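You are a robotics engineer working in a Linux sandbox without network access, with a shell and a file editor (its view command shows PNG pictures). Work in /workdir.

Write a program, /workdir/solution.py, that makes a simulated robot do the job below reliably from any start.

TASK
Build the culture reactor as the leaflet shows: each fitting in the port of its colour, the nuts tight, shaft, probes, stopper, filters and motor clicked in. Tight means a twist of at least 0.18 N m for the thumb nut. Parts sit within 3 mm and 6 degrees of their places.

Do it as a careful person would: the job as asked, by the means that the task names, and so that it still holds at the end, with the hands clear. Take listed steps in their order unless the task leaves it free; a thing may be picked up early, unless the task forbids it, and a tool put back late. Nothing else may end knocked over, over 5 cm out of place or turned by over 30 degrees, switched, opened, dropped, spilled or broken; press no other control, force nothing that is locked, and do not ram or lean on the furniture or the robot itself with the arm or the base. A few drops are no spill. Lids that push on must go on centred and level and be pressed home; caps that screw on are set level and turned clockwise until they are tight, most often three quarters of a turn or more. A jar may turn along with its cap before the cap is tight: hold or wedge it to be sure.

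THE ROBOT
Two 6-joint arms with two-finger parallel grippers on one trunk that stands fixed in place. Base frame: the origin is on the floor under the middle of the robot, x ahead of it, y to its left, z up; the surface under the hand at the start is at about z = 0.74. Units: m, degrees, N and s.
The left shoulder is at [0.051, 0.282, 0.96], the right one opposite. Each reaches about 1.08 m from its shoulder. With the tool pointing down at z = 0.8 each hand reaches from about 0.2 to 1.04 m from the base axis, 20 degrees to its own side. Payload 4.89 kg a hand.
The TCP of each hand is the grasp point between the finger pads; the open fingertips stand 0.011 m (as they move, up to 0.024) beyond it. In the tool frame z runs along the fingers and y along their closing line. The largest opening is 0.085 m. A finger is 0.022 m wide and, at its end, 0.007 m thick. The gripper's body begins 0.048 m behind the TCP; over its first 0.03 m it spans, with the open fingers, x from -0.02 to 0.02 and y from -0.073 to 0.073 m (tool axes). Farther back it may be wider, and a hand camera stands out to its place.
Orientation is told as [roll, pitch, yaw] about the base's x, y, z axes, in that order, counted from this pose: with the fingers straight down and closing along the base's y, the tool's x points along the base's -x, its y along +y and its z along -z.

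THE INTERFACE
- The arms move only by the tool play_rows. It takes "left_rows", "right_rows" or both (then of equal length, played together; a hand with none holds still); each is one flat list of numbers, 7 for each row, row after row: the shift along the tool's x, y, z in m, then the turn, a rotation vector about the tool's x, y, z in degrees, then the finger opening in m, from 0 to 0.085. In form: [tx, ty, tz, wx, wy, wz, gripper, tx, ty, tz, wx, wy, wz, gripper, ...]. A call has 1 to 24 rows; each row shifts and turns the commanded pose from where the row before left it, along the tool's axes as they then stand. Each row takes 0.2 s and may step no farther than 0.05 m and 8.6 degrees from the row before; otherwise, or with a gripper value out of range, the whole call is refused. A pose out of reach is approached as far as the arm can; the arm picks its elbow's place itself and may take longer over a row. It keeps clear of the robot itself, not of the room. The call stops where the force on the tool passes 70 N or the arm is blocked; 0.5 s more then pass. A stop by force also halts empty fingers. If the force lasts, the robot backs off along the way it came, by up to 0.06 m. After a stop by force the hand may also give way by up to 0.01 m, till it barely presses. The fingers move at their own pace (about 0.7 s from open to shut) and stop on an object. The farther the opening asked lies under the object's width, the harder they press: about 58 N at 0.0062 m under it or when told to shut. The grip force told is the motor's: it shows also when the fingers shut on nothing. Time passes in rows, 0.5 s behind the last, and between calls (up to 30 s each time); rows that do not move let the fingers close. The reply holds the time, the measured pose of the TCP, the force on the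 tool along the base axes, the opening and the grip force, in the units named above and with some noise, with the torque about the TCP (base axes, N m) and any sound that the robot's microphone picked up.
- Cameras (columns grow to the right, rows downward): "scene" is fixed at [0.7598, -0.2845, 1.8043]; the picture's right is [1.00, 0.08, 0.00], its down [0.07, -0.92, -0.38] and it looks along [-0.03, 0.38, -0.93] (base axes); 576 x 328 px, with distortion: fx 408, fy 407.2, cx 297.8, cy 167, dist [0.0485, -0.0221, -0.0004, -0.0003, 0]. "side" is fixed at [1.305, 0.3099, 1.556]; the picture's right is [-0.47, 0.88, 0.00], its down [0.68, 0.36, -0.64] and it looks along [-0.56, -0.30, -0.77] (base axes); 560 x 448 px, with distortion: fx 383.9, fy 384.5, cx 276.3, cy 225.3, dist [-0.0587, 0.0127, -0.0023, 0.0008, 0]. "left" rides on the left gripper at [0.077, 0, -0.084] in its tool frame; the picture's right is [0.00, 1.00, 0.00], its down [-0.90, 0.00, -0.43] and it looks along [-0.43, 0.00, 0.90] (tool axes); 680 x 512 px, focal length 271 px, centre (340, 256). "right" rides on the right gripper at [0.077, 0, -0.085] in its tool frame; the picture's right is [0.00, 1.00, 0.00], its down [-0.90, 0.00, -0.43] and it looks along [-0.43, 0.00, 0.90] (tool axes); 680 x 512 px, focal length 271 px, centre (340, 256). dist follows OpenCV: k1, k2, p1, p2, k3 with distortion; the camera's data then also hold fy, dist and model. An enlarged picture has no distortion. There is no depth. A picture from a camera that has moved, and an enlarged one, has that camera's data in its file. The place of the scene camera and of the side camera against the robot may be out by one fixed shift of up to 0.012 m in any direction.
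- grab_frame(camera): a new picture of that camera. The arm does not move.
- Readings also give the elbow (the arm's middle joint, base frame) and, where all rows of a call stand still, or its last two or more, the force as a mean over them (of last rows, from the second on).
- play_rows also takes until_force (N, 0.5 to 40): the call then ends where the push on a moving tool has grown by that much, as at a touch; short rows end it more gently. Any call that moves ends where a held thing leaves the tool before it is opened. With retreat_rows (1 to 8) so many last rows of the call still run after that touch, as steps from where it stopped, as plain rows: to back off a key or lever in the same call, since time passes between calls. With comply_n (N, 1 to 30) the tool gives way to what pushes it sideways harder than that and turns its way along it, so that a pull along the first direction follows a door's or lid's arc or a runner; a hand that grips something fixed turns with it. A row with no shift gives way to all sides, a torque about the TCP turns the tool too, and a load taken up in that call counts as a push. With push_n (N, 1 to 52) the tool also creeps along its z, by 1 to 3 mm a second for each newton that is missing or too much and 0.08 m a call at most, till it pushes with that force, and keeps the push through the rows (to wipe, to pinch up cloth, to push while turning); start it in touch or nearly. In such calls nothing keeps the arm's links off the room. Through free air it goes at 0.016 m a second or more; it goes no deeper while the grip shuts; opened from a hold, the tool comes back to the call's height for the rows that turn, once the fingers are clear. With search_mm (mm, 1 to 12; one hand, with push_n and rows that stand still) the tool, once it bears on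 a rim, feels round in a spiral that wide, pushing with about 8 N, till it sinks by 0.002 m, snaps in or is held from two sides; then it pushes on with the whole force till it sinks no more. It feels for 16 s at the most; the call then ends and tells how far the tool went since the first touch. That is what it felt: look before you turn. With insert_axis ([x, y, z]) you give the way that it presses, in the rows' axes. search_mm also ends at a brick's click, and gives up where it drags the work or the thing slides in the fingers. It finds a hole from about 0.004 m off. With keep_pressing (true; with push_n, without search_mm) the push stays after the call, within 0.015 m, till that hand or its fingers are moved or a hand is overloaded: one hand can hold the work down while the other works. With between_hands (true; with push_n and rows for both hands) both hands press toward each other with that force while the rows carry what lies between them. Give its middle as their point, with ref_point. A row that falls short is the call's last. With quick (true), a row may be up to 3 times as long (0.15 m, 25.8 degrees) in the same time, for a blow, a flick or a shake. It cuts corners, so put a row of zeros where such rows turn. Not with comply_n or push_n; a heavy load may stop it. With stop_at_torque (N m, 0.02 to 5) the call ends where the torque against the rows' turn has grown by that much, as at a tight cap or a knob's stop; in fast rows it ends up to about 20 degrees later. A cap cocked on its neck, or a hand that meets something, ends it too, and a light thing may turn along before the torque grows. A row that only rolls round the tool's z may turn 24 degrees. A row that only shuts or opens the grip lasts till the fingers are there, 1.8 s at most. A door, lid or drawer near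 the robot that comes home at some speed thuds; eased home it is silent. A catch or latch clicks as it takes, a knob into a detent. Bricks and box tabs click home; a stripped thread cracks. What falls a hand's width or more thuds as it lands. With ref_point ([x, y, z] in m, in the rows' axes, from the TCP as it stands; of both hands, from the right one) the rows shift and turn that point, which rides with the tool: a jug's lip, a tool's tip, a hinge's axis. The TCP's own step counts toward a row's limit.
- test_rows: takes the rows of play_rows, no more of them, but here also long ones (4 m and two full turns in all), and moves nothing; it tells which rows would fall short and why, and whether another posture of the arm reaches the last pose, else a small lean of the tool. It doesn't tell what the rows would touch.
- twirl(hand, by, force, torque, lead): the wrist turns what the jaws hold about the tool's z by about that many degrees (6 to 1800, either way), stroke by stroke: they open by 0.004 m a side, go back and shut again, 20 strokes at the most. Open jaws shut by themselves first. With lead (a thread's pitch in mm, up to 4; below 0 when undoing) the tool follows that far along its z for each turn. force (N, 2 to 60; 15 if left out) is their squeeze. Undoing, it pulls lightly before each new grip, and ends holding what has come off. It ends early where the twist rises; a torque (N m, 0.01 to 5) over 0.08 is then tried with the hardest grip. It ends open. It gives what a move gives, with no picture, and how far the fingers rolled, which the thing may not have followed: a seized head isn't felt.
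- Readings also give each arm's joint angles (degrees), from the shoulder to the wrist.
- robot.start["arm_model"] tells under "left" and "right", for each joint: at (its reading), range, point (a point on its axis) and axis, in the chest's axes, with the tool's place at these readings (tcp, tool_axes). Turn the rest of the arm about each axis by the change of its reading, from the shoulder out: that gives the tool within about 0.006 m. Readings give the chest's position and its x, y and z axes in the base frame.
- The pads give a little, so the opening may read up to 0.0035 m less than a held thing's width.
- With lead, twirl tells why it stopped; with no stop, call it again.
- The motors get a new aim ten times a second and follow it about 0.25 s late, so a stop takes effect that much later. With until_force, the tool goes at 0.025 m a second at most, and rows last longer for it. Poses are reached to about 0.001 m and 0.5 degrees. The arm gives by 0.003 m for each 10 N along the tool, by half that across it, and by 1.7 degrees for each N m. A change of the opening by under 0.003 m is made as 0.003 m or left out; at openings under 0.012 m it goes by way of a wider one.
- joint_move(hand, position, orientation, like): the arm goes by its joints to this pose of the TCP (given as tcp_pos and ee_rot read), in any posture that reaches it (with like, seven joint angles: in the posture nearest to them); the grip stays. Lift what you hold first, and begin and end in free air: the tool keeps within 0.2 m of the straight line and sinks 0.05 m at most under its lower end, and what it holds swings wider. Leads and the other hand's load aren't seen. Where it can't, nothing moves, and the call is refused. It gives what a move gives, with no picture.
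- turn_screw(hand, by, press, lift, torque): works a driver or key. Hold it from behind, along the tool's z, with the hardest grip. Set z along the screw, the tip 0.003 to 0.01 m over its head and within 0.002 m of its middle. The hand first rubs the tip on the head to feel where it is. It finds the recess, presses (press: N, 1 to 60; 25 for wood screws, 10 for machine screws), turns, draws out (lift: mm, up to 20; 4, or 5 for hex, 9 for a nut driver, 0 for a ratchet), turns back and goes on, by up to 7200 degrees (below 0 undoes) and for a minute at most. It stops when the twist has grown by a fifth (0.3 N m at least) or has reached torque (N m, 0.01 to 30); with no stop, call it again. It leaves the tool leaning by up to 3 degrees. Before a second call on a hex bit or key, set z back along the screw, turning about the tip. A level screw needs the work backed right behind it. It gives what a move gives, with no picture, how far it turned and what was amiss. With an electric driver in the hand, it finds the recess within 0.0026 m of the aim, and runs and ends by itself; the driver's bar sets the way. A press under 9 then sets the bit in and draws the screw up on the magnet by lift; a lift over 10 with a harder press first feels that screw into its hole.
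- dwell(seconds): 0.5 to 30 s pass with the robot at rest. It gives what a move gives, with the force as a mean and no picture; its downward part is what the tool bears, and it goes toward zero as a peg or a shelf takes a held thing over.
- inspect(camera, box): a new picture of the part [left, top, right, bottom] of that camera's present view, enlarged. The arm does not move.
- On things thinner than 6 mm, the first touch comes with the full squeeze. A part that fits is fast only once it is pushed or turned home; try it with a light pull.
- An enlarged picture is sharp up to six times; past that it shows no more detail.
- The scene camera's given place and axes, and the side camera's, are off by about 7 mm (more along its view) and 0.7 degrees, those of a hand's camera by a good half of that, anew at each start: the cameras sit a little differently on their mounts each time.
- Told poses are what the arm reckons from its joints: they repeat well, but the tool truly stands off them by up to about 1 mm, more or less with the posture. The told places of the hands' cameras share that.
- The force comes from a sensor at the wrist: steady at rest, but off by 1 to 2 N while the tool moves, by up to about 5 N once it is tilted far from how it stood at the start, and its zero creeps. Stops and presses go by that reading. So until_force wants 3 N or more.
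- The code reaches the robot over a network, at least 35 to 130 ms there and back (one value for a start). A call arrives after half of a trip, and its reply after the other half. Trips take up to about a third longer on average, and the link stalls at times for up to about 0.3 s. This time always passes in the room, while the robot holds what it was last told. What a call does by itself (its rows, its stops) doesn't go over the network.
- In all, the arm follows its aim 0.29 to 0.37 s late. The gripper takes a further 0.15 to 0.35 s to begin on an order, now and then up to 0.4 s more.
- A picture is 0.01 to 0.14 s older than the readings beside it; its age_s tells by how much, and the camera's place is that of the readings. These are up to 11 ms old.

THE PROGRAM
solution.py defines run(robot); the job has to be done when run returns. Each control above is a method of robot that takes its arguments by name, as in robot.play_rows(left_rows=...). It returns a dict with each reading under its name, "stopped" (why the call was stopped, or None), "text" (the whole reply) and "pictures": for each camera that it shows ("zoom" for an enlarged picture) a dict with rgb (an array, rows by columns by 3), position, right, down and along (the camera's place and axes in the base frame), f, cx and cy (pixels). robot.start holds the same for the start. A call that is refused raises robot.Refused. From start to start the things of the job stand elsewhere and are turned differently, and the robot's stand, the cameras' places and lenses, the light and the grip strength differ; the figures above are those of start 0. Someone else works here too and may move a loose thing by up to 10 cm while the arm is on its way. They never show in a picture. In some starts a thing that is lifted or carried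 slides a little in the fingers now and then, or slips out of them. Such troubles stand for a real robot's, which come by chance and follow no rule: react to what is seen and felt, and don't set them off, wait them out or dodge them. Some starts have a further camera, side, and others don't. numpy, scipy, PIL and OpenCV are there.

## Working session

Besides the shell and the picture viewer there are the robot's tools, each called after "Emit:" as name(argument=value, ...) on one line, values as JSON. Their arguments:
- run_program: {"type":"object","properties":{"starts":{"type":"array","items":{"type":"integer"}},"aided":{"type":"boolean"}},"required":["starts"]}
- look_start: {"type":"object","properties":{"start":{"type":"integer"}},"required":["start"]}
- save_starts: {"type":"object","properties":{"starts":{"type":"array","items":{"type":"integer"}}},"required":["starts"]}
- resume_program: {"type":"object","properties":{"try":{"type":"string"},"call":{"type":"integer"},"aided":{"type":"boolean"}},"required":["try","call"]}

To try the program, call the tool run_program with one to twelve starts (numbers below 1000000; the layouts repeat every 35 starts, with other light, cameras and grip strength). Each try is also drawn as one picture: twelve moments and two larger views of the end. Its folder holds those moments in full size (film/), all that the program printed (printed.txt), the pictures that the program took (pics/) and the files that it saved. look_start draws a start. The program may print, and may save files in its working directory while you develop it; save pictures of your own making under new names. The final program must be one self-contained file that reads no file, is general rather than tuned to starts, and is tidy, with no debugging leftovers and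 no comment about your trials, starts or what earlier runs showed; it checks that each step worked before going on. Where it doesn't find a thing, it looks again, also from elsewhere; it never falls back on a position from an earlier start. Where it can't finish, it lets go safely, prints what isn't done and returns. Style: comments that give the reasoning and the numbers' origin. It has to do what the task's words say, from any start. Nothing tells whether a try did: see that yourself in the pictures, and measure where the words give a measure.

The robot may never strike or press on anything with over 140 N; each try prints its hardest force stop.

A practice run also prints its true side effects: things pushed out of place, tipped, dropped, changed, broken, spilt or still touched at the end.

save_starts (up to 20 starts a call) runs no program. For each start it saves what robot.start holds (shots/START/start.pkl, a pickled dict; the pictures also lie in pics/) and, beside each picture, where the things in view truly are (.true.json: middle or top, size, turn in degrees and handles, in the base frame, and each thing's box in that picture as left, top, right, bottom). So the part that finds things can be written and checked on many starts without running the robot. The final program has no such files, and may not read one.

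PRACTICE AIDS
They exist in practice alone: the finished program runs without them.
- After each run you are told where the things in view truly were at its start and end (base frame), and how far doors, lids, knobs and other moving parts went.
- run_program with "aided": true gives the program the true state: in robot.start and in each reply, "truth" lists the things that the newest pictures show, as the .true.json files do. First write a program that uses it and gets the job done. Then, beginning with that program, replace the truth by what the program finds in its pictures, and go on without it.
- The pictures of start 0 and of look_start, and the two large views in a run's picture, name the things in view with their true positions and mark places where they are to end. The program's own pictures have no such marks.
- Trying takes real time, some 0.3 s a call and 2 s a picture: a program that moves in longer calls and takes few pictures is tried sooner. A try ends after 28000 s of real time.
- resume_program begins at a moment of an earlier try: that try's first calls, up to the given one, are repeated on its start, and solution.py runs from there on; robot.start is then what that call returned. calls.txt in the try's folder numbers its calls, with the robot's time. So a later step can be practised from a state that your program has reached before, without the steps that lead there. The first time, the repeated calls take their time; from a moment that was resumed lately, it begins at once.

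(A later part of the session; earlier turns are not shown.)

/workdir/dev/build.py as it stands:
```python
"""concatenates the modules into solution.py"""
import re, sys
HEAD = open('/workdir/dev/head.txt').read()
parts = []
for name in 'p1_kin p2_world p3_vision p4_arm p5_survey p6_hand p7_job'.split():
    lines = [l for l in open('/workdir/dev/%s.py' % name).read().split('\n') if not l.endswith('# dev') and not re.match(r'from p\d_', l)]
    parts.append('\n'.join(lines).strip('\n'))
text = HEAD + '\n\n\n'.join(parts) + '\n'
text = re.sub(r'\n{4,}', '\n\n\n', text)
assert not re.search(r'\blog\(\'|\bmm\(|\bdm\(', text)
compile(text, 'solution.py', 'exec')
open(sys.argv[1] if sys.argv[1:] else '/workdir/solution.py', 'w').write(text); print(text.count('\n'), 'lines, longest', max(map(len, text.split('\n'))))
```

```bash
cd /workdir/dev; sed -n 245,292p p6_hand.py; ./py t7.py 3 2>&1 | tail -20; ./py build.py; wc /workdir/solution.py; diff /workdir/solution.py /workdir/tmp/cand_045.py
```

```text
            log('  sidestep', dm(start, max(ways, key=lambda way: way[0])[1])[0], mm([ways[0][0], max(w[0] for w in ways)]))  # dev
            self.play([start, max(ways, key=lambda way: way[0])[1]], step=0.005, until_force=10)
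        self.rise(height)

    # ---- putting it in

    def study_hold(self):
        """Measures how the part sits in the fingers. One picture tells little of its distance from the camera, so
        the part is taken to be near where it was gripped, unless it has plainly slid or swung: tells which."""
        thing, others, kind = self.held, self.world.apart_from(self.held), self.held.kind
        view = self.look(thing.middle, thing.shape.ball[1] + 8 * MM)
        (x, y, z), point = self.at[:3, :3].T, touched(kind, self.hold)
        pivot = apply(thing.T, point)
        across, step = np.cross(y, thing.T[:3, 2]), math.degrees(1.4 * MM / thing.shape.ball[1])
        expected = max(agreement(thing, [view], others)[1], 0.02)

        def best(T, shifts, tolerance):
            """The larger a change, the more clearly it has to show: by 0.005 for each degree or mm. Seen end-on, a rod
            fits whatever its true tilt, so a pose counts for less the less of its outline it puts to the test."""
            way = np.linalg.norm(apply(T, point) + shifts - pivot, axis=1) / MM
            scores, length = agreement(thing.moved(T), [view], others, shifts, tolerance)
            scores = FAINT + (scores - FAINT) * math.sqrt(length / expected)
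            scores -= 0.005 * (angle(T[:3, 2], thing.T[:3, 2]) + way)
            return scores.max(), shifted(T, shifts[scores.argmax()])

        def fitted(T, slide, swing):
            trial = thing.moved(T)
            columns = [[*shift, 0, 0, 0] for shift in (slide * x, 0.4 * MM * y, slide * z)]
            columns += [[*np.cross(w, trial.middle - pivot), *w] for w in np.radians([swing * y, swing * across, 3 * T[:3, 2]])]
            refine({trial: np.array(columns).T}, [view], others, FINE)
            return best(trial.T, np.zeros((1, 3)), 0.4 * MM)

        def search(poses, shifts, count, *freedoms):
            trials = sorted((best(T, shifts, 0.6 * MM) for T in poses), key=lambda trial: -trial[0])
            return max((fitted(T, *freedoms) for T in [thing.T, *[T for _, T in trials[:count]]]), key=lambda fit: fit[0])
        slides = shift_grid(0.01, 0.8 * MM, x, z)
        spun = spins(thing.T, np.arange(-24, 25, round(2 * step)) if kind.period else [0])
        if kind.keyed:  # too many turns to try each with every swing
            spun = [thing.T, max(spun, key=lambda T: best(T, slides, 1.2 * MM)[0])]
        slid = search([pose(pivot, turn(y, swing) @ turn(across, roll)) @ pose(-pivot) @ T for T in spun
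                       for swing in np.arange(-16, 16, step) for roll in (-step, 0, step)], slides, 8, 2 * MM, 4)
        kept = search([thing.T], shift_grid(1.6 * MM, 0.4 * MM, *view.T[:3, :2].T), 1, 0.4 * MM, 1.2)
        changed = slid[0] > kept[0] + 0.06
        log('hold', '%.2f' % kept[0], dm(thing.T, kept[1]), 'SLID' if changed else 'slid', '%.2f' % slid[0], dm(thing.T, slid[1]), (thing.moved((slid if changed else kept)[1]), view))  # dev
        thing.lost = max(slid[0], kept[0]) < FAINT
        if not thing.lost:
            thing.T = (slid if changed else kept)[1]
            self.hold = inverse(self.at) @ thing.T
3 left cpu 28 rows 1890 head  22 | MOVE blank l 105 | blank 52 | filte 30 | MOVE filte l 90 | filte 30 | MOVE motor l 60
2450 lines, longest 140
  2450  17198 133447 /workdir/solution.py
1713d1712
<         expected = max(agreement(thing, [view], others)[1], 0.02)
1716,1717c1715
<             """The larger a change, the more clearly it has to show: by 0.005 for each degree or mm. Seen end-on, a rod
<             fits whatever its true tilt, so a pose counts for less the less of its outline it puts to the test."""
---
>             """The larger a change, the more clearly it has to show: by 0.005 for each degree or mm."""
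1719,1720c1717
<             scores, length = agreement(thing.moved(T), [view], others, shifts, tolerance)
<             scores = FAINT + (scores - FAINT) * math.sqrt(length / expected)
---
>             scores = agreement(thing.moved(T), [view], others, shifts, tolerance)[0]
1757c1754
<         elif length > 0.03 and self.sees(self.at[None], seat.mouth, [seat.host])[0]:  # else too little is in view to tell
---
>         elif length > 0.03:  # with less than that in view, the picture tells nothing either way
1788,1791c1785
<         # A slide of up to 10 mm along the part's own axis hardly shows in a picture. A part that meets the mouth stops
<         # 3.5 mm past it, on its chamfer; one that has gone more than twice as far is in the hole.
<         allowed = np.clip(seat.depth - seat.short - 8 * MM, 4 * MM, 10 * MM) if seat.host else 13 * MM
<         if seat.host and gap() > allowed:
---
>         if seat.host and gap() > 4 * MM:
1793c1787
<             if gap() < allowed:  # the search may have dragged the host along, which then stands where the part is
---
>             if gap() < 4 * MM:  # the search may have dragged the host along, which then stands where the part is
1795c1789
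<         if gap() > allowed and not self.clicked() and not thing.lost:
---
>         if gap() > (4 if seat.host else 13) * MM and not self.clicked() and not thing.lost:
```

Emit:
run_program(starts=[212,213,214,215,216,217,218,219,220,221,222,223])

```text
start 212: the program ran to its end; ended at 1407 s after 824 calls; force stops 0; side effects: none; picture: runs/046_start212/film.png
truly, at the start (base frame, m): reactor base middle [0.838, 0.103, 0.806], turned -135.0 degrees; steel impeller middle [0.809, 0.301, 0.75], turned -43.0 degrees; spacer sleeve middle [0.745, 0.021, 0.75], turned 109.0 degrees; plastic impeller middle [0.698, 0.199, 0.75], turned -14.0 degrees; drive coupling middle [0.547, -0.006, 0.749], turned 175.0 degrees; head plate middle [0.982, 0.464, 0.752], turned 0.0 degrees; air pipe middle [0.715, -0.108, 0.804], turned -147.0 degrees; vent condenser middle [0.727, -0.043, 0.787], turned -147.0 degrees; stirrer shaft middle [0.676, -0.134, 0.804], turned -147.0 degrees; thumb nut middle [0.987, 0.126, 0.749], turned -114.0 degrees; thumb nut middle [0.747, 0.285, 0.749], turned -166.0 degrees; thumb nut middle [0.862, 0.332, 0.749], turned 154.0 degrees; acidity probe middle [0.688, -0.068, 0.799], turned -147.0 degrees; oxygen probe middle [0.753, -0.083, 0.799], turned -147.0 degrees; temperature probe middle [0.65, -0.094, 0.794], turned -147.0 degrees; blanking stopper middle [0.779, 0.217, 0.749], turned 124.0 degrees
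truly, at the end (base frame, m): reactor base middle [0.809, 0.131, 0.806], turned -135.0 degrees; steel impeller middle [0.809, 0.132, 0.795], turned -61.0 degrees; spacer sleeve middle [0.809, 0.132, 0.814], turned 106.0 degrees; plastic impeller middle [0.813, 0.13, 0.834], turned -25.0 degrees; drive coupling middle [0.809, 0.132, 0.883], turned -170.0 degrees; head plate middle [0.818, 0.122, 0.862], turned -135.0 degrees; air pipe middle [0.835, 0.157, 0.848], turned -107.0 degrees; vent condenser middle [0.8, 0.166, 0.866], turned -95.0 degrees; stirrer shaft middle [0.809, 0.131, 0.828], turned -124.0 degrees; thumb nut middle [0.736, 0.119, 0.865], turned -157.0 degrees; thumb nut middle [0.862, 0.079, 0.865], turned 135.0 degrees; thumb nut middle [0.822, 0.204, 0.865], turned 114.0 degrees; acidity probe middle [0.783, 0.106, 0.848], turned 156.0 degrees; oxygen probe middle [0.818, 0.097, 0.848], turned -75.0 degrees; temperature probe middle [0.843, 0.122, 0.853], turned -155.0 degrees; blanking stopper middle [0.774, 0.141, 0.866], turned -163.0 degrees
plastic impeller, attempt 1: the fingers did not close on the plastic impeller as they should
The reactor is built.

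start 213: the program ran to its end; ended at 1400 s after 852 calls; force stops 0; side effects: none; picture: runs/046_start213/film.png
truly, at the start (base frame, m): reactor base middle [0.834, 0.179, 0.806], turned -18.0 degrees; steel impeller middle [0.799, 0.419, 0.75], turned -82.0 degrees; spacer sleeve middle [0.516, 0.079, 0.75], turned 70.0 degrees; plastic impeller middle [0.62, 0.263, 0.75], turned 62.0 degrees; drive coupling middle [0.492, 0.2, 0.749], turned -48.0 degrees; head plate middle [1.046, 0.376, 0.752], turned -41.0 degrees; air pipe middle [0.725, -0.066, 0.804], turned -148.0 degrees; vent condenser middle [0.739, -0.001, 0.787], turned -148.0 degrees; stirrer shaft middle [0.686, -0.09, 0.804], turned -148.0 degrees; thumb nut middle [0.924, 0.467, 0.749], turned -161.0 degrees; thumb nut middle [0.821, 0.546, 0.749], turned -105.0 degrees; thumb nut middle [0.886, 0.349, 0.749], turned -160.0 degrees; acidity probe middle [0.7, -0.025, 0.799], turned -148.0 degrees; oxygen probe middle [0.764, -0.041, 0.799], turned -148.0 degrees; temperature probe middle [0.661, -0.05, 0.794], turned -148.0 degrees; blanking stopper middle [0.869, -0.106, 0.749], turned 47.0 degrees
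truly, at the end (base frame, m): reactor base middle [0.834, 0.179, 0.806], turned -18.0 degrees; steel impeller middle [0.834, 0.179, 0.795], turned -109.0 degrees; spacer sleeve middle [0.834, 0.179, 0.814], turned 74.0 degrees; plastic impeller middle [0.836, 0.182, 0.834], turned 63.0 degrees; drive coupling middle [0.834, 0.179, 0.883], turned -47.0 degrees; head plate middle [0.838, 0.191, 0.862], turned -19.0 degrees; air pipe middle [0.8, 0.19, 0.848], turned -86.0 degrees; vent condenser middle [0.807, 0.155, 0.866], turned -89.0 degrees; stirrer shaft middle [0.834, 0.179, 0.828], turned -124.0 degrees; thumb nut middle [0.878, 0.12, 0.865], turned 138.0 degrees; thumb nut middle [0.857, 0.249, 0.865], turned -165.0 degrees; thumb nut middle [0.763, 0.158, 0.865], turned 151.0 degrees; acidity probe middle [0.868, 0.167, 0.848], turned -89.0 degrees; oxygen probe middle [0.861, 0.202, 0.848], turned 161.0 degrees; temperature probe middle [0.827, 0.214, 0.853], turned -129.0 degrees; blanking stopper middle [0.841, 0.143, 0.866], turned -133.0 degrees
stirrer shaft, attempt 1: the stirrer shaft slipped out of the fingers
steel impeller, attempt 1: the steel impeller is not where it was
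The reactor is built.

start 214: the program ran to its end; ended at 1588 s after 875 calls; force stops 0; side effects: none; picture: runs/046_start214/film.png
truly, at the start (base frame, m): reactor base middle [0.888, 0.058, 0.806], turned 133.0 degrees; steel impeller middle [0.615, 0.091, 0.75], turned 9.0 degrees; spacer sleeve middle [0.939, 0.242, 0.75], turned 25.0 degrees; plastic impeller middle [0.967, -0.075, 0.75], turned 180.0 degrees; drive coupling middle [0.972, -0.195, 0.749], turned -47.0 degrees; head plate middle [1.107, 0.273, 0.752], turned 28.0 degrees; air pipe middle [0.768, -0.163, 0.804], turned -136.0 degrees; vent condenser middle [0.768, -0.096, 0.787], turned -136.0 degrees; stirrer shaft middle [0.735, -0.194, 0.804], turned -136.0 degrees; thumb nut middle [0.69, 0.086, 0.749], turned 126.0 degrees; thumb nut middle [0.782, 0.197, 0.749], turned -55.0 degrees; thumb nut middle [0.7, 0.206, 0.749], turned 140.0 degrees; acidity probe middle [0.735, -0.128, 0.799], turned -136.0 degrees; oxygen probe middle [0.801, -0.131, 0.799], turned -136.0 degrees; temperature probe middle [0.701, -0.16, 0.794], turned -136.0 degrees; blanking stopper middle [0.515, 0.051, 0.749], turned -146.0 degrees
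truly, at the end (base frame, m): reactor base middle [0.811, 0.126, 0.806], turned 129.0 degrees; steel impeller middle [0.811, 0.125, 0.795], turned 16.0 degrees; spacer sleeve middle [0.811, 0.125, 0.814], turned 14.0 degrees; plastic impeller middle [0.808, 0.123, 0.834], turned -141.0 degrees; drive coupling middle [0.811, 0.126, 0.883], turned -8.0 degrees; head plate middle [0.801, 0.118, 0.862], turned 130.0 degrees; air pipe middle [0.834, 0.098, 0.848], turned 174.0 degrees; vent condenser middle [0.847, 0.132, 0.866], turned -70.0 degrees; stirrer shaft middle [0.811, 0.126, 0.828], turned -111.0 degrees; thumb nut middle [0.882, 0.106, 0.865], turned 107.0 degrees; thumb nut middle [0.805, 0.2, 0.865], turned -101.0 degrees; thumb nut middle [0.753, 0.079, 0.865], turned 85.0 degrees; acidity probe middle [0.788, 0.154, 0.848], turned 159.0 degrees; oxygen probe middle [0.776, 0.12, 0.848], turned 18.0 degrees; temperature probe middle [0.799, 0.093, 0.853], turned -141.0 degrees; blanking stopper middle [0.824, 0.16, 0.866], turned 107.0 degrees
spacer sleeve, attempt 1: the spacer sleeve is not where it was
The reactor is built.

start 215: the program ran to its end; ended at 1461 s after 807 calls; force stops 0; side effects: none; picture: runs/046_start215/film.png
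truly, at the start (base frame, m): reactor base middle [0.904, 0.2, 0.806], turned -13.0 degrees; steel impeller middle [0.776, 0.398, 0.75], turned 167.0 degrees; spacer sleeve middle [0.771, 0.469, 0.75], turned -2.0 degrees; plastic impeller middle [0.736, 0.266, 0.75], turned 95.0 degrees; drive coupling middle [0.551, 0.186, 0.749], turned 174.0 degrees; head plate middle [1.09, 0.386, 0.752], turned 128.0 degrees; air pipe middle [0.741, -0.009, 0.804], turned -137.0 degrees; vent condenser middle [0.742, 0.058, 0.787], turned -137.0 degrees; stirrer shaft middle [0.707, -0.04, 0.804], turned -137.0 degrees; thumb nut middle [0.697, 0.21, 0.749], turned -70.0 degrees; thumb nut middle [0.628, 0.156, 0.749], turned 158.0 degrees; thumb nut middle [0.716, 0.336, 0.749], turned 149.0 degrees; acidity probe middle [0.708, 0.026, 0.799], turned -137.0 degrees; oxygen probe middle [0.774, 0.023, 0.799], turned -137.0 degrees; temperature probe middle [0.674, -0.005, 0.794], turned -137.0 degrees; blanking stopper middle [0.498, 0.042, 0.749], turned 146.0 degrees
truly, at the end (base frame, m): reactor base middle [0.838, 0.202, 0.806], turned -16.0 degrees; steel impeller middle [0.838, 0.202, 0.795], turned 150.0 degrees; spacer sleeve middle [0.837, 0.201, 0.814], turned -21.0 degrees; plastic impeller middle [0.838, 0.205, 0.834], turned 84.0 degrees; drive coupling middle [0.838, 0.201, 0.883], turned 178.0 degrees; head plate middle [0.841, 0.214, 0.862], turned -16.0 degrees; air pipe middle [0.804, 0.211, 0.848], turned -95.0 degrees; vent condenser middle [0.812, 0.176, 0.866], turned 113.0 degrees; stirrer shaft middle [0.838, 0.202, 0.828], turned -116.0 degrees; thumb nut middle [0.885, 0.144, 0.865], turned -118.0 degrees; thumb nut middle [0.858, 0.273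, 0.865], turned 136.0 degrees; thumb nut middle [0.768, 0.177, 0.865], turned 96.0 degrees; acidity probe middle [0.872, 0.191, 0.848], turned 173.0 degrees; oxygen probe middle [0.864, 0.226, 0.848], turned 163.0 degrees; temperature probe middle [0.829, 0.236, 0.853], turned -117.0 degrees; blanking stopper middle [0.846, 0.166, 0.866], turned -141.0 degrees
stirrer shaft, attempt 1: the plastic impeller is not where it was
The reactor is built.

start 216: the program ran to its end; ended at 1392 s after 833 calls; force stops 0; side effects: none; picture: runs/046_start216/film.png
truly, at the start (base frame, m): reactor base middle [0.715, -0.07, 0.806], turned 180.0 degrees; steel impeller middle [0.601, 0.085, 0.75], turned -147.0 degrees; spacer sleeve middle [0.763, 0.075, 0.75], turned 84.0 degrees; plastic impeller middle [0.826, 0.194, 0.75], turned -52.0 degrees; drive coupling middle [0.65, 0.202, 0.749], turned -4.0 degrees; head plate middle [0.975, -0.029, 0.752], turned -86.0 degrees; air pipe middle [0.51, -0.212, 0.804], turned 157.0 degrees; vent condenser middle [0.571, -0.186, 0.787], turned 157.0 degrees; stirrer shaft middle [0.468, -0.194, 0.804], turned 157.0 degrees; thumb nut middle [0.845, 0.054, 0.749], turned 14.0 degrees; thumb nut middle [0.727, -0.215, 0.749], turned -106.0 degrees; thumb nut middle [0.707, 0.078, 0.749], turned 126.0 degrees; acidity probe middle [0.529, -0.168, 0.799], turned 157.0 degrees; oxygen probe middle [0.552, -0.23, 0.799], turned 157.0 degrees; temperature probe middle [0.487, -0.15, 0.794], turned 157.0 degrees; blanking stopper middle [0.389, -0.191, 0.749], turned 78.0 degrees
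truly, at the end (base frame, m): reactor base middle [0.715, -0.07, 0.806], turned -180.0 degrees; steel impeller middle [0.715, -0.069, 0.795], turned -160.0 degrees; spacer sleeve middle [0.715, -0.069, 0.814], turned 81.0 degrees; plastic impeller middle [0.717, -0.072, 0.834], turned -59.0 degrees; drive coupling middle [0.716, -0.07, 0.883], turned -24.0 degrees; head plate middle [0.716, -0.083, 0.862], turned -180.0 degrees; air pipe middle [0.752, -0.07, 0.848], turned -160.0 degrees; vent condenser middle [0.734, -0.038, 0.866], turned -129.0 degrees; stirrer shaft middle [0.715, -0.07, 0.828], turned 159.0 degrees; thumb nut middle [0.654, -0.027, 0.865], turned -22.0 degrees; thumb nut middle [0.715, -0.144, 0.865], turned -135.0 degrees; thumb nut middle [0.776, -0.027, 0.865], turned 81.0 degrees; acidity probe middle [0.68, -0.07, 0.848], turned 69.0 degrees; oxygen probe middle [0.698, -0.101, 0.848], turned -112.0 degrees; temperature probe middle [0.734, -0.101, 0.853], turned 151.0 degrees; blanking stopper middle [0.698, -0.038, 0.866], turned 168.0 degrees
oxygen probe, attempt 1: the oxygen probe slipped out of the fingers
The reactor is built.

start 217: the program ran to its end; ended at 1236 s after 700 calls; force stops 0; side effects: none; picture: runs/046_start217/film.png
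truly, at the start (base frame, m): reactor base middle [0.818, 0.192, 0.806], turned -133.0 degrees; steel impeller middle [0.993, 0.495, 0.75], turned 62.0 degrees; spacer sleeve middle [0.841, 0.364, 0.75], turned -4.0 degrees; plastic impeller middle [0.713, 0.405, 0.75], turned 87.0 degrees; drive coupling middle [0.53, 0.229, 0.749], turned 12.0 degrees; head plate middle [0.966, 0.319, 0.752], turned -128.0 degrees; air pipe middle [0.721, 0.026, 0.804], turned -128.0 degrees; vent condenser middle [0.712, 0.092, 0.787], turned -128.0 degrees; stirrer shaft middle [0.693, -0.01, 0.804], turned -128.0 degrees; thumb nut middle [0.728, 0.331, 0.749], turned -33.0 degrees; thumb nut middle [0.926, 0.479, 0.749], turned 138.0 degrees; thumb nut middle [0.787, 0.414, 0.749], turned 116.0 degrees; acidity probe middle [0.684, 0.056, 0.799], turned -128.0 degrees; oxygen probe middle [0.75, 0.062, 0.799], turned -128.0 degrees; temperature probe middle [0.655, 0.02, 0.794], turned -128.0 degrees; blanking stopper middle [0.551, 0.171, 0.749], turned 146.0 degrees
truly, at the end (base frame, m): reactor base middle [0.818, 0.192, 0.806], turned -134.0 degrees; steel impeller middle [0.818, 0.192, 0.795], turned 49.0 degrees; spacer sleeve middle [0.817, 0.192, 0.814], turned -23.0 degrees; plastic impeller middle [0.819, 0.195, 0.834], turned 66.0 degrees; drive coupling middle [0.818, 0.192, 0.883], turned 9.0 degrees; head plate middle [0.827, 0.183, 0.862], turned -134.0 degrees; air pipe middle [0.843, 0.218, 0.848], turned -85.0 degrees; vent condenser middle [0.808, 0.226, 0.866], turned -83.0 degrees; stirrer shaft middle [0.818, 0.192, 0.828], turned -113.0 degrees; thumb nut middle [0.871, 0.141, 0.865], turned -87.0 degrees; thumb nut middle [0.745, 0.177, 0.865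], turned 82.0 degrees; thumb nut middle [0.829, 0.265, 0.865], turned 68.0 degrees; acidity probe middle [0.792, 0.166, 0.848], turned 155.0 degrees; oxygen probe middle [0.827, 0.157, 0.848], turned -54.0 degrees; temperature probe middle [0.852, 0.183, 0.853], turned -61.0 degrees; blanking stopper middle [0.782, 0.201, 0.866], turned -175.0 degrees
The reactor is built.

start 218: the program ran to its end; ended at 1355 s after 778 calls; force stops 0; side effects: none; picture: runs/046_start218/film.png
truly, at the start (base frame, m): reactor base middle [0.817, 0.258, 0.806], turned 159.0 degrees; steel impeller middle [0.868, 0.542, 0.75], turned 133.0 degrees; spacer sleeve middle [0.608, 0.207, 0.75], turned -124.0 degrees; plastic impeller middle [0.907, 0.413, 0.75], turned 118.0 degrees; drive coupling middle [0.588, 0.175, 0.749], turned 43.0 degrees; head plate middle [1.064, 0.344, 0.752], turned -137.0 degrees; air pipe middle [0.725, -0.003, 0.804], turned -140.0 degrees; vent condenser middle [0.729, 0.064, 0.787], turned -140.0 degrees; stirrer shaft middle [0.69, -0.032, 0.804], turned -140.0 degrees; thumb nut middle [0.983, 0.46, 0.749], turned 170.0 degrees; thumb nut middle [1.119, 0.481, 0.749], turned 146.0 degrees; thumb nut middle [0.788, 0.505, 0.749], turned 53.0 degrees; acidity probe middle [0.694, 0.034, 0.799], turned -140.0 degrees; oxygen probe middle [0.76, 0.027, 0.799], turned -140.0 degrees; temperature probe middle [0.659, 0.004, 0.794], turned -140.0 degrees; blanking stopper middle [0.6, 0.282, 0.749], turned -162.0 degrees
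truly, at the end (base frame, m): reactor base middle [0.816, 0.258, 0.806], turned 159.0 degrees; steel impeller middle [0.816, 0.258, 0.795], turned 118.0 degrees; spacer sleeve middle [0.817, 0.258, 0.814], turned -109.0 degrees; plastic impeller middle [0.815, 0.261, 0.834], turned 109.0 degrees; drive coupling middle [0.817, 0.258, 0.883], turned 52.0 degrees; head plate middle [0.812, 0.246, 0.862], turned 158.0 degrees; air pipe middle [0.85, 0.245, 0.848], turned -88.0 degrees; vent condenser middle [0.845, 0.281, 0.866], turned -81.0 degrees; stirrer shaft middle [0.816, 0.258, 0.828], turned -112.0 degrees; thumb nut middle [0.888, 0.276, 0.865], turned 132.0 degrees; thumb nut middle [0.775, 0.32, 0.865], turned 91.0 degrees; thumb nut middle [0.789, 0.189, 0.865], turned -2.0 degrees; acidity probe middle [0.783, 0.272, 0.848], turned 168.0 degrees; oxygen probe middle [0.788, 0.236, 0.848], turned 158.0 degrees; temperature probe middle [0.822, 0.223, 0.853], turned -51.0 degrees; blanking stopper middle [0.811, 0.294, 0.866], turned 105.0 degrees
motor, attempt 1: the motor is not where it was
The reactor is built.

start 219: the program ran to its end; ended at 1214 s after 719 calls; force stops 0; side effects: none; picture: runs/046_start219/film.png
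truly, at the start (base frame, m): reactor base middle [0.723, 0.031, 0.806], turned -96.0 degrees; steel impeller middle [0.88, -0.056, 0.75], turned 124.0 degrees; spacer sleeve middle [0.923, 0.146, 0.75], turned 170.0 degrees; plastic impeller middle [0.729, 0.197, 0.75], turned 74.0 degrees; drive coupling middle [0.464, 0.107, 0.749], turned 46.0 degrees; head plate middle [1.065, 0.13, 0.752], turned -128.0 degrees; air pipe middle [0.517, -0.119, 0.804], turned 156.0 degrees; vent condenser middle [0.579, -0.093, 0.787], turned 156.0 degrees; stirrer shaft middle [0.475, -0.101, 0.804], turned 156.0 degrees; thumb nut middle [0.876, 0.189, 0.749], turned 64.0 degrees; thumb nut middle [0.632, 0.17, 0.749], turned -54.0 degrees; thumb nut middle [0.801, 0.258, 0.749], turned -82.0 degrees; acidity probe middle [0.536, -0.075, 0.799], turned 156.0 degrees; oxygen probe middle [0.559, -0.137, 0.799], turned 156.0 degrees; temperature probe middle [0.494, -0.057, 0.794], turned 156.0 degrees; blanking stopper middle [0.332, 0.08, 0.749], turned 15.0 degrees
truly, at the end (base frame, m): reactor base middle [0.723, 0.031, 0.806], turned -96.0 degrees; steel impeller middle [0.723, 0.031, 0.795], turned 129.0 degrees; spacer sleeve middle [0.723, 0.031, 0.814], turned 162.0 degrees; plastic impeller middle [0.725, 0.034, 0.834], turned 64.0 degrees; drive coupling middle [0.723, 0.031, 0.883], turned 50.0 degrees; head plate middle [0.736, 0.03, 0.862], turned -96.0 degrees; air pipe middle [0.727, 0.067, 0.848], turned -147.0 degrees; vent condenser middle [0.694, 0.052, 0.866], turned -134.0 degrees; stirrer shaft middle [0.723, 0.031, 0.828], turned 173.0 degrees; thumb nut middle [0.674, -0.025, 0.865], turned 9.0 degrees; thumb nut middle [0.797, 0.023, 0.865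], turned -95.0 degrees; thumb nut middle [0.687, 0.096, 0.865], turned -128.0 degrees; acidity probe middle [0.72, -0.005, 0.848], turned 94.0 degrees; oxygen probe middle [0.753, 0.01, 0.848], turned 85.0 degrees; temperature probe middle [0.756, 0.046, 0.853], turned 176.0 degrees; blanking stopper middle [0.691, 0.016, 0.866], turned 177.0 degrees
The reactor is built.

start 220: the program ran to its end; ended at 1554 s after 924 calls; force stops 0; side effects: none; picture: runs/046_start220/film.png
truly, at the start (base frame, m): reactor base middle [0.833, 0.088, 0.806], turned -126.0 degrees; steel impeller middle [0.974, 0.194, 0.75], turned -131.0 degrees; spacer sleeve middle [0.694, -0.009, 0.75], turned 17.0 degrees; plastic impeller middle [0.58, 0.103, 0.75], turned -122.0 degrees; drive coupling middle [0.62, -0.134, 0.749], turned -157.0 degrees; head plate middle [1.044, 0.353, 0.752], turned -23.0 degrees; air pipe middle [0.787, -0.141, 0.804], turned -124.0 degrees; vent condenser middle [0.773, -0.076, 0.787], turned -124.0 degrees; stirrer shaft middle [0.761, -0.179, 0.804], turned -124.0 degrees; thumb nut middle [0.634, 0.283, 0.749], turned 67.0 degrees; thumb nut middle [0.818, 0.28, 0.749], turned -29.0 degrees; thumb nut middle [0.744, 0.324, 0.749], turned -118.0 degrees; acidity probe middle [0.747, -0.114, 0.799], turned -124.0 degrees; oxygen probe middle [0.813, -0.103, 0.799], turned -124.0 degrees; temperature probe middle [0.721, -0.152, 0.794], turned -124.0 degrees; blanking stopper middle [0.513, 0.045, 0.749], turned -30.0 degrees
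truly, at the end (base frame, m): reactor base middle [0.804, 0.114, 0.806], turned -127.0 degrees; steel impeller middle [0.805, 0.115, 0.795], turned -135.0 degrees; spacer sleeve middle [0.805, 0.114, 0.814], turned 32.0 degrees; plastic impeller middle [0.803, 0.111, 0.834], turned -117.0 degrees; drive coupling middle [0.805, 0.114, 0.883], turned -134.0 degrees; head plate middle [0.815, 0.106, 0.862], turned -126.0 degrees; air pipe middle [0.826, 0.143, 0.848], turned -97.0 degrees; vent condenser middle [0.79, 0.147, 0.866], turned 173.0 degrees; stirrer shaft middle [0.804, 0.114, 0.828], turned -106.0 degrees; thumb nut middle [0.864, 0.07, 0.865], turned 2.0 degrees; thumb nut middle [0.734, 0.091, 0.865], turned -77.0 degrees; thumb nut middle [0.807, 0.188, 0.865], turned -151.0 degrees; acidity probe middle [0.783, 0.085, 0.848], turned 164.0 degrees; oxygen probe middle [0.819, 0.081, 0.848], turned -148.0 degrees; temperature probe middle [0.841, 0.11, 0.853], turned -158.0 degrees; blanking stopper middle [0.769, 0.118, 0.866], turned -142.0 degrees
steel impeller, attempt 1: the steel impeller is not where it was
head plate, attempt 1: the head plate slipped out of the fingers
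head plate, attempt 2: the head plate slipped out of the fingers
The reactor is built.

start 221: the program ran to its end; ended at 1299 s after 767 calls; force stops 0; side effects: none; picture: runs/046_start221/film.png
truly, at the start (base frame, m): reactor base middle [0.869, 0.128, 0.806], turned 38.0 degrees; steel impeller middle [0.671, 0.18, 0.75], turned 101.0 degrees; spacer sleeve middle [0.795, 0.29, 0.75], turned -87.0 degrees; plastic impeller middle [0.984, 0.004, 0.75], turned 62.0 degrees; drive coupling middle [0.651, -0.158, 0.749], turned 9.0 degrees; head plate middle [1.057, 0.241, 0.752], turned 42.0 degrees; air pipe middle [0.753, -0.055, 0.804], turned -156.0 degrees; vent condenser middle [0.775, 0.008, 0.787], turned -156.0 degrees; stirrer shaft middle [0.711, -0.074, 0.804], turned -156.0 degrees; thumb nut middle [0.92, 0.264, 0.749], turned 58.0 degrees; thumb nut middle [0.923, 0.35, 0.749], turned 90.0 degrees; thumb nut middle [0.968, 0.398, 0.749], turned 140.0 degrees; acidity probe middle [0.733, -0.011, 0.799], turned -156.0 degrees; oxygen probe middle [0.795, -0.036, 0.799], turned -156.0 degrees; temperature probe middle [0.691, -0.03, 0.794], turned -156.0 degrees; blanking stopper middle [0.551, -0.022, 0.749], turned 35.0 degrees
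truly, at the end (base frame, m): reactor base middle [0.821, 0.157, 0.806], turned 33.0 degrees; steel impeller middle [0.821, 0.157, 0.795], turned 122.0 degrees; spacer sleeve middle [0.821, 0.157, 0.814], turned -95.0 degrees; plastic impeller middle [0.822, 0.16, 0.834], turned 72.0 degrees; drive coupling middle [0.821, 0.157, 0.883], turned 27.0 degrees; head plate middle [0.815, 0.168, 0.862], turned 33.0 degrees; air pipe middle [0.792, 0.137, 0.848], turned -108.0 degrees; vent condenser middle [0.824, 0.121, 0.866], turned -97.0 degrees; stirrer shaft middle [0.821, 0.157, 0.828], turned -139.0 degrees; thumb nut middle [0.794, 0.088, 0.865], turned -2.0 degrees; thumb nut middle [0.78, 0.219, 0.865], turned 38.0 degrees; thumb nut middle [0.895, 0.155, 0.865], turned 81.0 degrees; acidity probe middle [0.852, 0.177, 0.848], turned 134.0 degrees; oxygen probe middle [0.82, 0.193, 0.848], turned -147.0 degrees; temperature probe middle [0.79, 0.173, 0.853], turned -96.0 degrees; blanking stopper middle [0.854, 0.141, 0.866], turned -93.0 degrees
steel impeller, attempt 1: the steel impeller slipped out of the fingers
The reactor is built.

start 222: the program ran to its end; ended at 1399 s after 823 calls; force stops 0; side effects: none; picture: runs/046_start222/film.png
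truly, at the start (base frame, m): reactor base middle [0.784, 0.159, 0.806], turned -50.0 degrees; steel impeller middle [0.697, 0.384, 0.75], turned -82.0 degrees; spacer sleeve middle [0.661, 0.242, 0.75], turned 86.0 degrees; plastic impeller middle [0.516, -0.131, 0.75], turned 42.0 degrees; drive coupling middle [0.469, -0.024, 0.749], turned -95.0 degrees; head plate middle [0.954, 0.285, 0.752], turned -126.0 degrees; air pipe middle [0.795, -0.127, 0.804], turned -105.0 degrees; vent condenser middle [0.76, -0.07, 0.787], turned -105.0 degrees; stirrer shaft middle [0.784, -0.172, 0.804], turned -105.0 degrees; thumb nut middle [0.964, 0.487, 0.749], turned -99.0 degrees; thumb nut middle [1.049, 0.408, 0.749], turned -137.0 degrees; thumb nut middle [0.9, 0.427, 0.749], turned 90.0 degrees; acidity probe middle [0.749, -0.115, 0.799], turned -105.0 degrees; oxygen probe middle [0.807, -0.083, 0.799], turned -105.0 degrees; temperature probe middle [0.737, -0.16, 0.794], turned -105.0 degrees; blanking stopper middle [0.665, 0.303, 0.749], turned 178.0 degrees
truly, at the end (base frame, m): reactor base middle [0.784, 0.159, 0.806], turned -50.0 degrees; steel impeller middle [0.784, 0.159, 0.795], turned -93.0 degrees; spacer sleeve middle [0.783, 0.159, 0.814], turned 77.0 degrees; plastic impeller middle [0.785, 0.162, 0.834], turned 69.0 degrees; drive coupling middle [0.784, 0.159, 0.883], turned -81.0 degrees; head plate middle [0.794, 0.167, 0.862], turned -51.0 degrees; air pipe middle [0.762, 0.186, 0.848], turned -158.0 degrees; vent condenser middle [0.748, 0.153, 0.866], turned -40.0 degrees; stirrer shaft middle [0.784, 0.159, 0.828], turned -91.0 degrees; thumb nut middle [0.712, 0.179, 0.865], turned -155.0 degrees; thumb nut middle [0.79, 0.085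, 0.865], turned 163.0 degrees; thumb nut middle [0.841, 0.206, 0.865], turned 30.0 degrees; acidity probe middle [0.807, 0.131, 0.848], turned -171.0 degrees; oxygen probe middle [0.82, 0.165, 0.848], turned 150.0 degrees; temperature probe middle [0.797, 0.193, 0.853], turned -78.0 degrees; blanking stopper middle [0.772, 0.125, 0.866], turned -164.0 degrees
spacer sleeve, attempt 1: the spacer sleeve is not where it was
The reactor is built.

start 223: the program ran to its end; ended at 1569 s after 911 calls; force stops 0; side effects: none; picture: runs/046_start223/film.png
truly, at the start (base frame, m): reactor base middle [0.792, 0.122, 0.806], turned 134.0 degrees; steel impeller middle [0.786, 0.326, 0.75], turned -59.0 degrees; spacer sleeve middle [0.75, 0.402, 0.75], turned 158.0 degrees; plastic impeller middle [0.652, 0.198, 0.75], turned -109.0 degrees; drive coupling middle [0.579, 0.137, 0.749], turned 61.0 degrees; head plate middle [1.081, 0.325, 0.752], turned 50.0 degrees; air pipe middle [0.74, -0.095, 0.804], turned -133.0 degrees; vent condenser middle [0.736, -0.029, 0.787], turned -133.0 degrees; stirrer shaft middle [0.708, -0.129, 0.804], turned -133.0 degrees; thumb nut middle [0.945, 0.365, 0.749], turned 131.0 degrees; thumb nut middle [0.859, 0.33, 0.749], turned 131.0 degrees; thumb nut middle [1.004, 0.416, 0.749], turned -74.0 degrees; acidity probe middle [0.704, -0.062, 0.799], turned -133.0 degrees; oxygen probe middle [0.771, -0.061, 0.799], turned -133.0 degrees; temperature probe middle [0.673, -0.096, 0.794], turned -133.0 degrees; blanking stopper middle [0.96, 0.104, 0.749], turned 29.0 degrees
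truly, at the end (base frame, m): reactor base middle [0.792, 0.122, 0.806], turned 134.0 degrees; steel impeller middle [0.792, 0.122, 0.795], turned -74.0 degrees; spacer sleeve middle [0.792, 0.122, 0.814], turned 118.0 degrees; plastic impeller middle [0.794, 0.119, 0.834], turned -65.0 degrees; drive coupling middle [0.792, 0.122, 0.883], turned 64.0 degrees; head plate middle [0.783, 0.113, 0.862], turned 134.0 degrees; air pipe middle [0.817, 0.096, 0.848], turned -86.0 degrees; vent condenser middle [0.827, 0.131, 0.866], turned -65.0 degrees; stirrer shaft middle [0.792, 0.122, 0.828], turned -118.0 degrees; thumb nut middle [0.865, 0.108, 0.865], turned 92.0 degrees; thumb nut middle [0.739, 0.07, 0.865], turned 49.0 degrees; thumb nut middle [0.781, 0.195, 0.865], turned -127.0 degrees; acidity probe middle [0.767, 0.148, 0.848], turned 164.0 degrees; oxygen probe middle [0.757, 0.113, 0.848], turned -55.0 degrees; temperature probe middle [0.782, 0.087, 0.853], turned -125.0 degrees; blanking stopper middle [0.802, 0.157, 0.866], turned 94.0 degrees
plastic impeller, attempt 1: the plastic impeller slipped out of the fingers
drive coupling, attempt 1: the drive coupling is not where it was
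The reactor is built.
```

```bash
cd /workdir; cp solution.py tmp/cand_046.py; ls runs/046_start212 runs/046_start212/film; ls runs/046_start212/pics | tail -8; cat dev/mont.py
```

```text
runs/046_start212:
calls.txt
film
film.png
pics
printed.txt
solution.py

runs/046_start212/film:
00_0s.png
01_43s.png
02_111s.png
03_163s.png
04_231s.png
05_325s.png
06_505s.png
07_703s.png
08_915s.png
09_1074s.png
10_1255s.png
11_1407s.png
859_zoom.json
859_zoom.png
868_zoom.json
868_zoom.png
870_zoom.json
870_zoom.png
880_zoom.json
880_zoom.png
import sys,cv2,numpy as np
def mont(ims,cols,w=None,out='/workdir/tmp/a.png',labels=None):
    ims=[cv2.imread(i) if isinstance(i,str) else i for i in ims]
    w=w or ims[0].shape[1]; h=int(ims[0].shape[0]*w/ims[0].shape[1])
    o=[]
    for k,i in enumerate(ims):
        s=min(w/i.shape[1],h/i.shape[0]); j=cv2.resize(i,(int(i.shape[1]*s),int(i.shape[0]*s)),interpolation=cv2.INTER_AREA if s<1 else cv2.INTER_CUBIC)
        c=np.zeros((h,w,3),np.uint8); c[:j.shape[0],:j.shape[1]]=j
        if labels: cv2.putText(c,str(labels[k]),(4,16),0,0.5,(0,255,255),1,cv2.LINE_AA)
        o.append(c)
    while len(o)%cols: o.append(np.zeros((h,w,3),np.uint8))
    cv2.imwrite(out,np.vstack([np.hstack(o[r:r+cols]) for r in range(0,len(o),cols)]))
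if __name__=='__main__':
    fs=sys.argv[3:]
    mont(fs,int(sys.argv[1]),int(sys.argv[2]),labels=[f.split('/')[-1][:-4] for f in fs])
```

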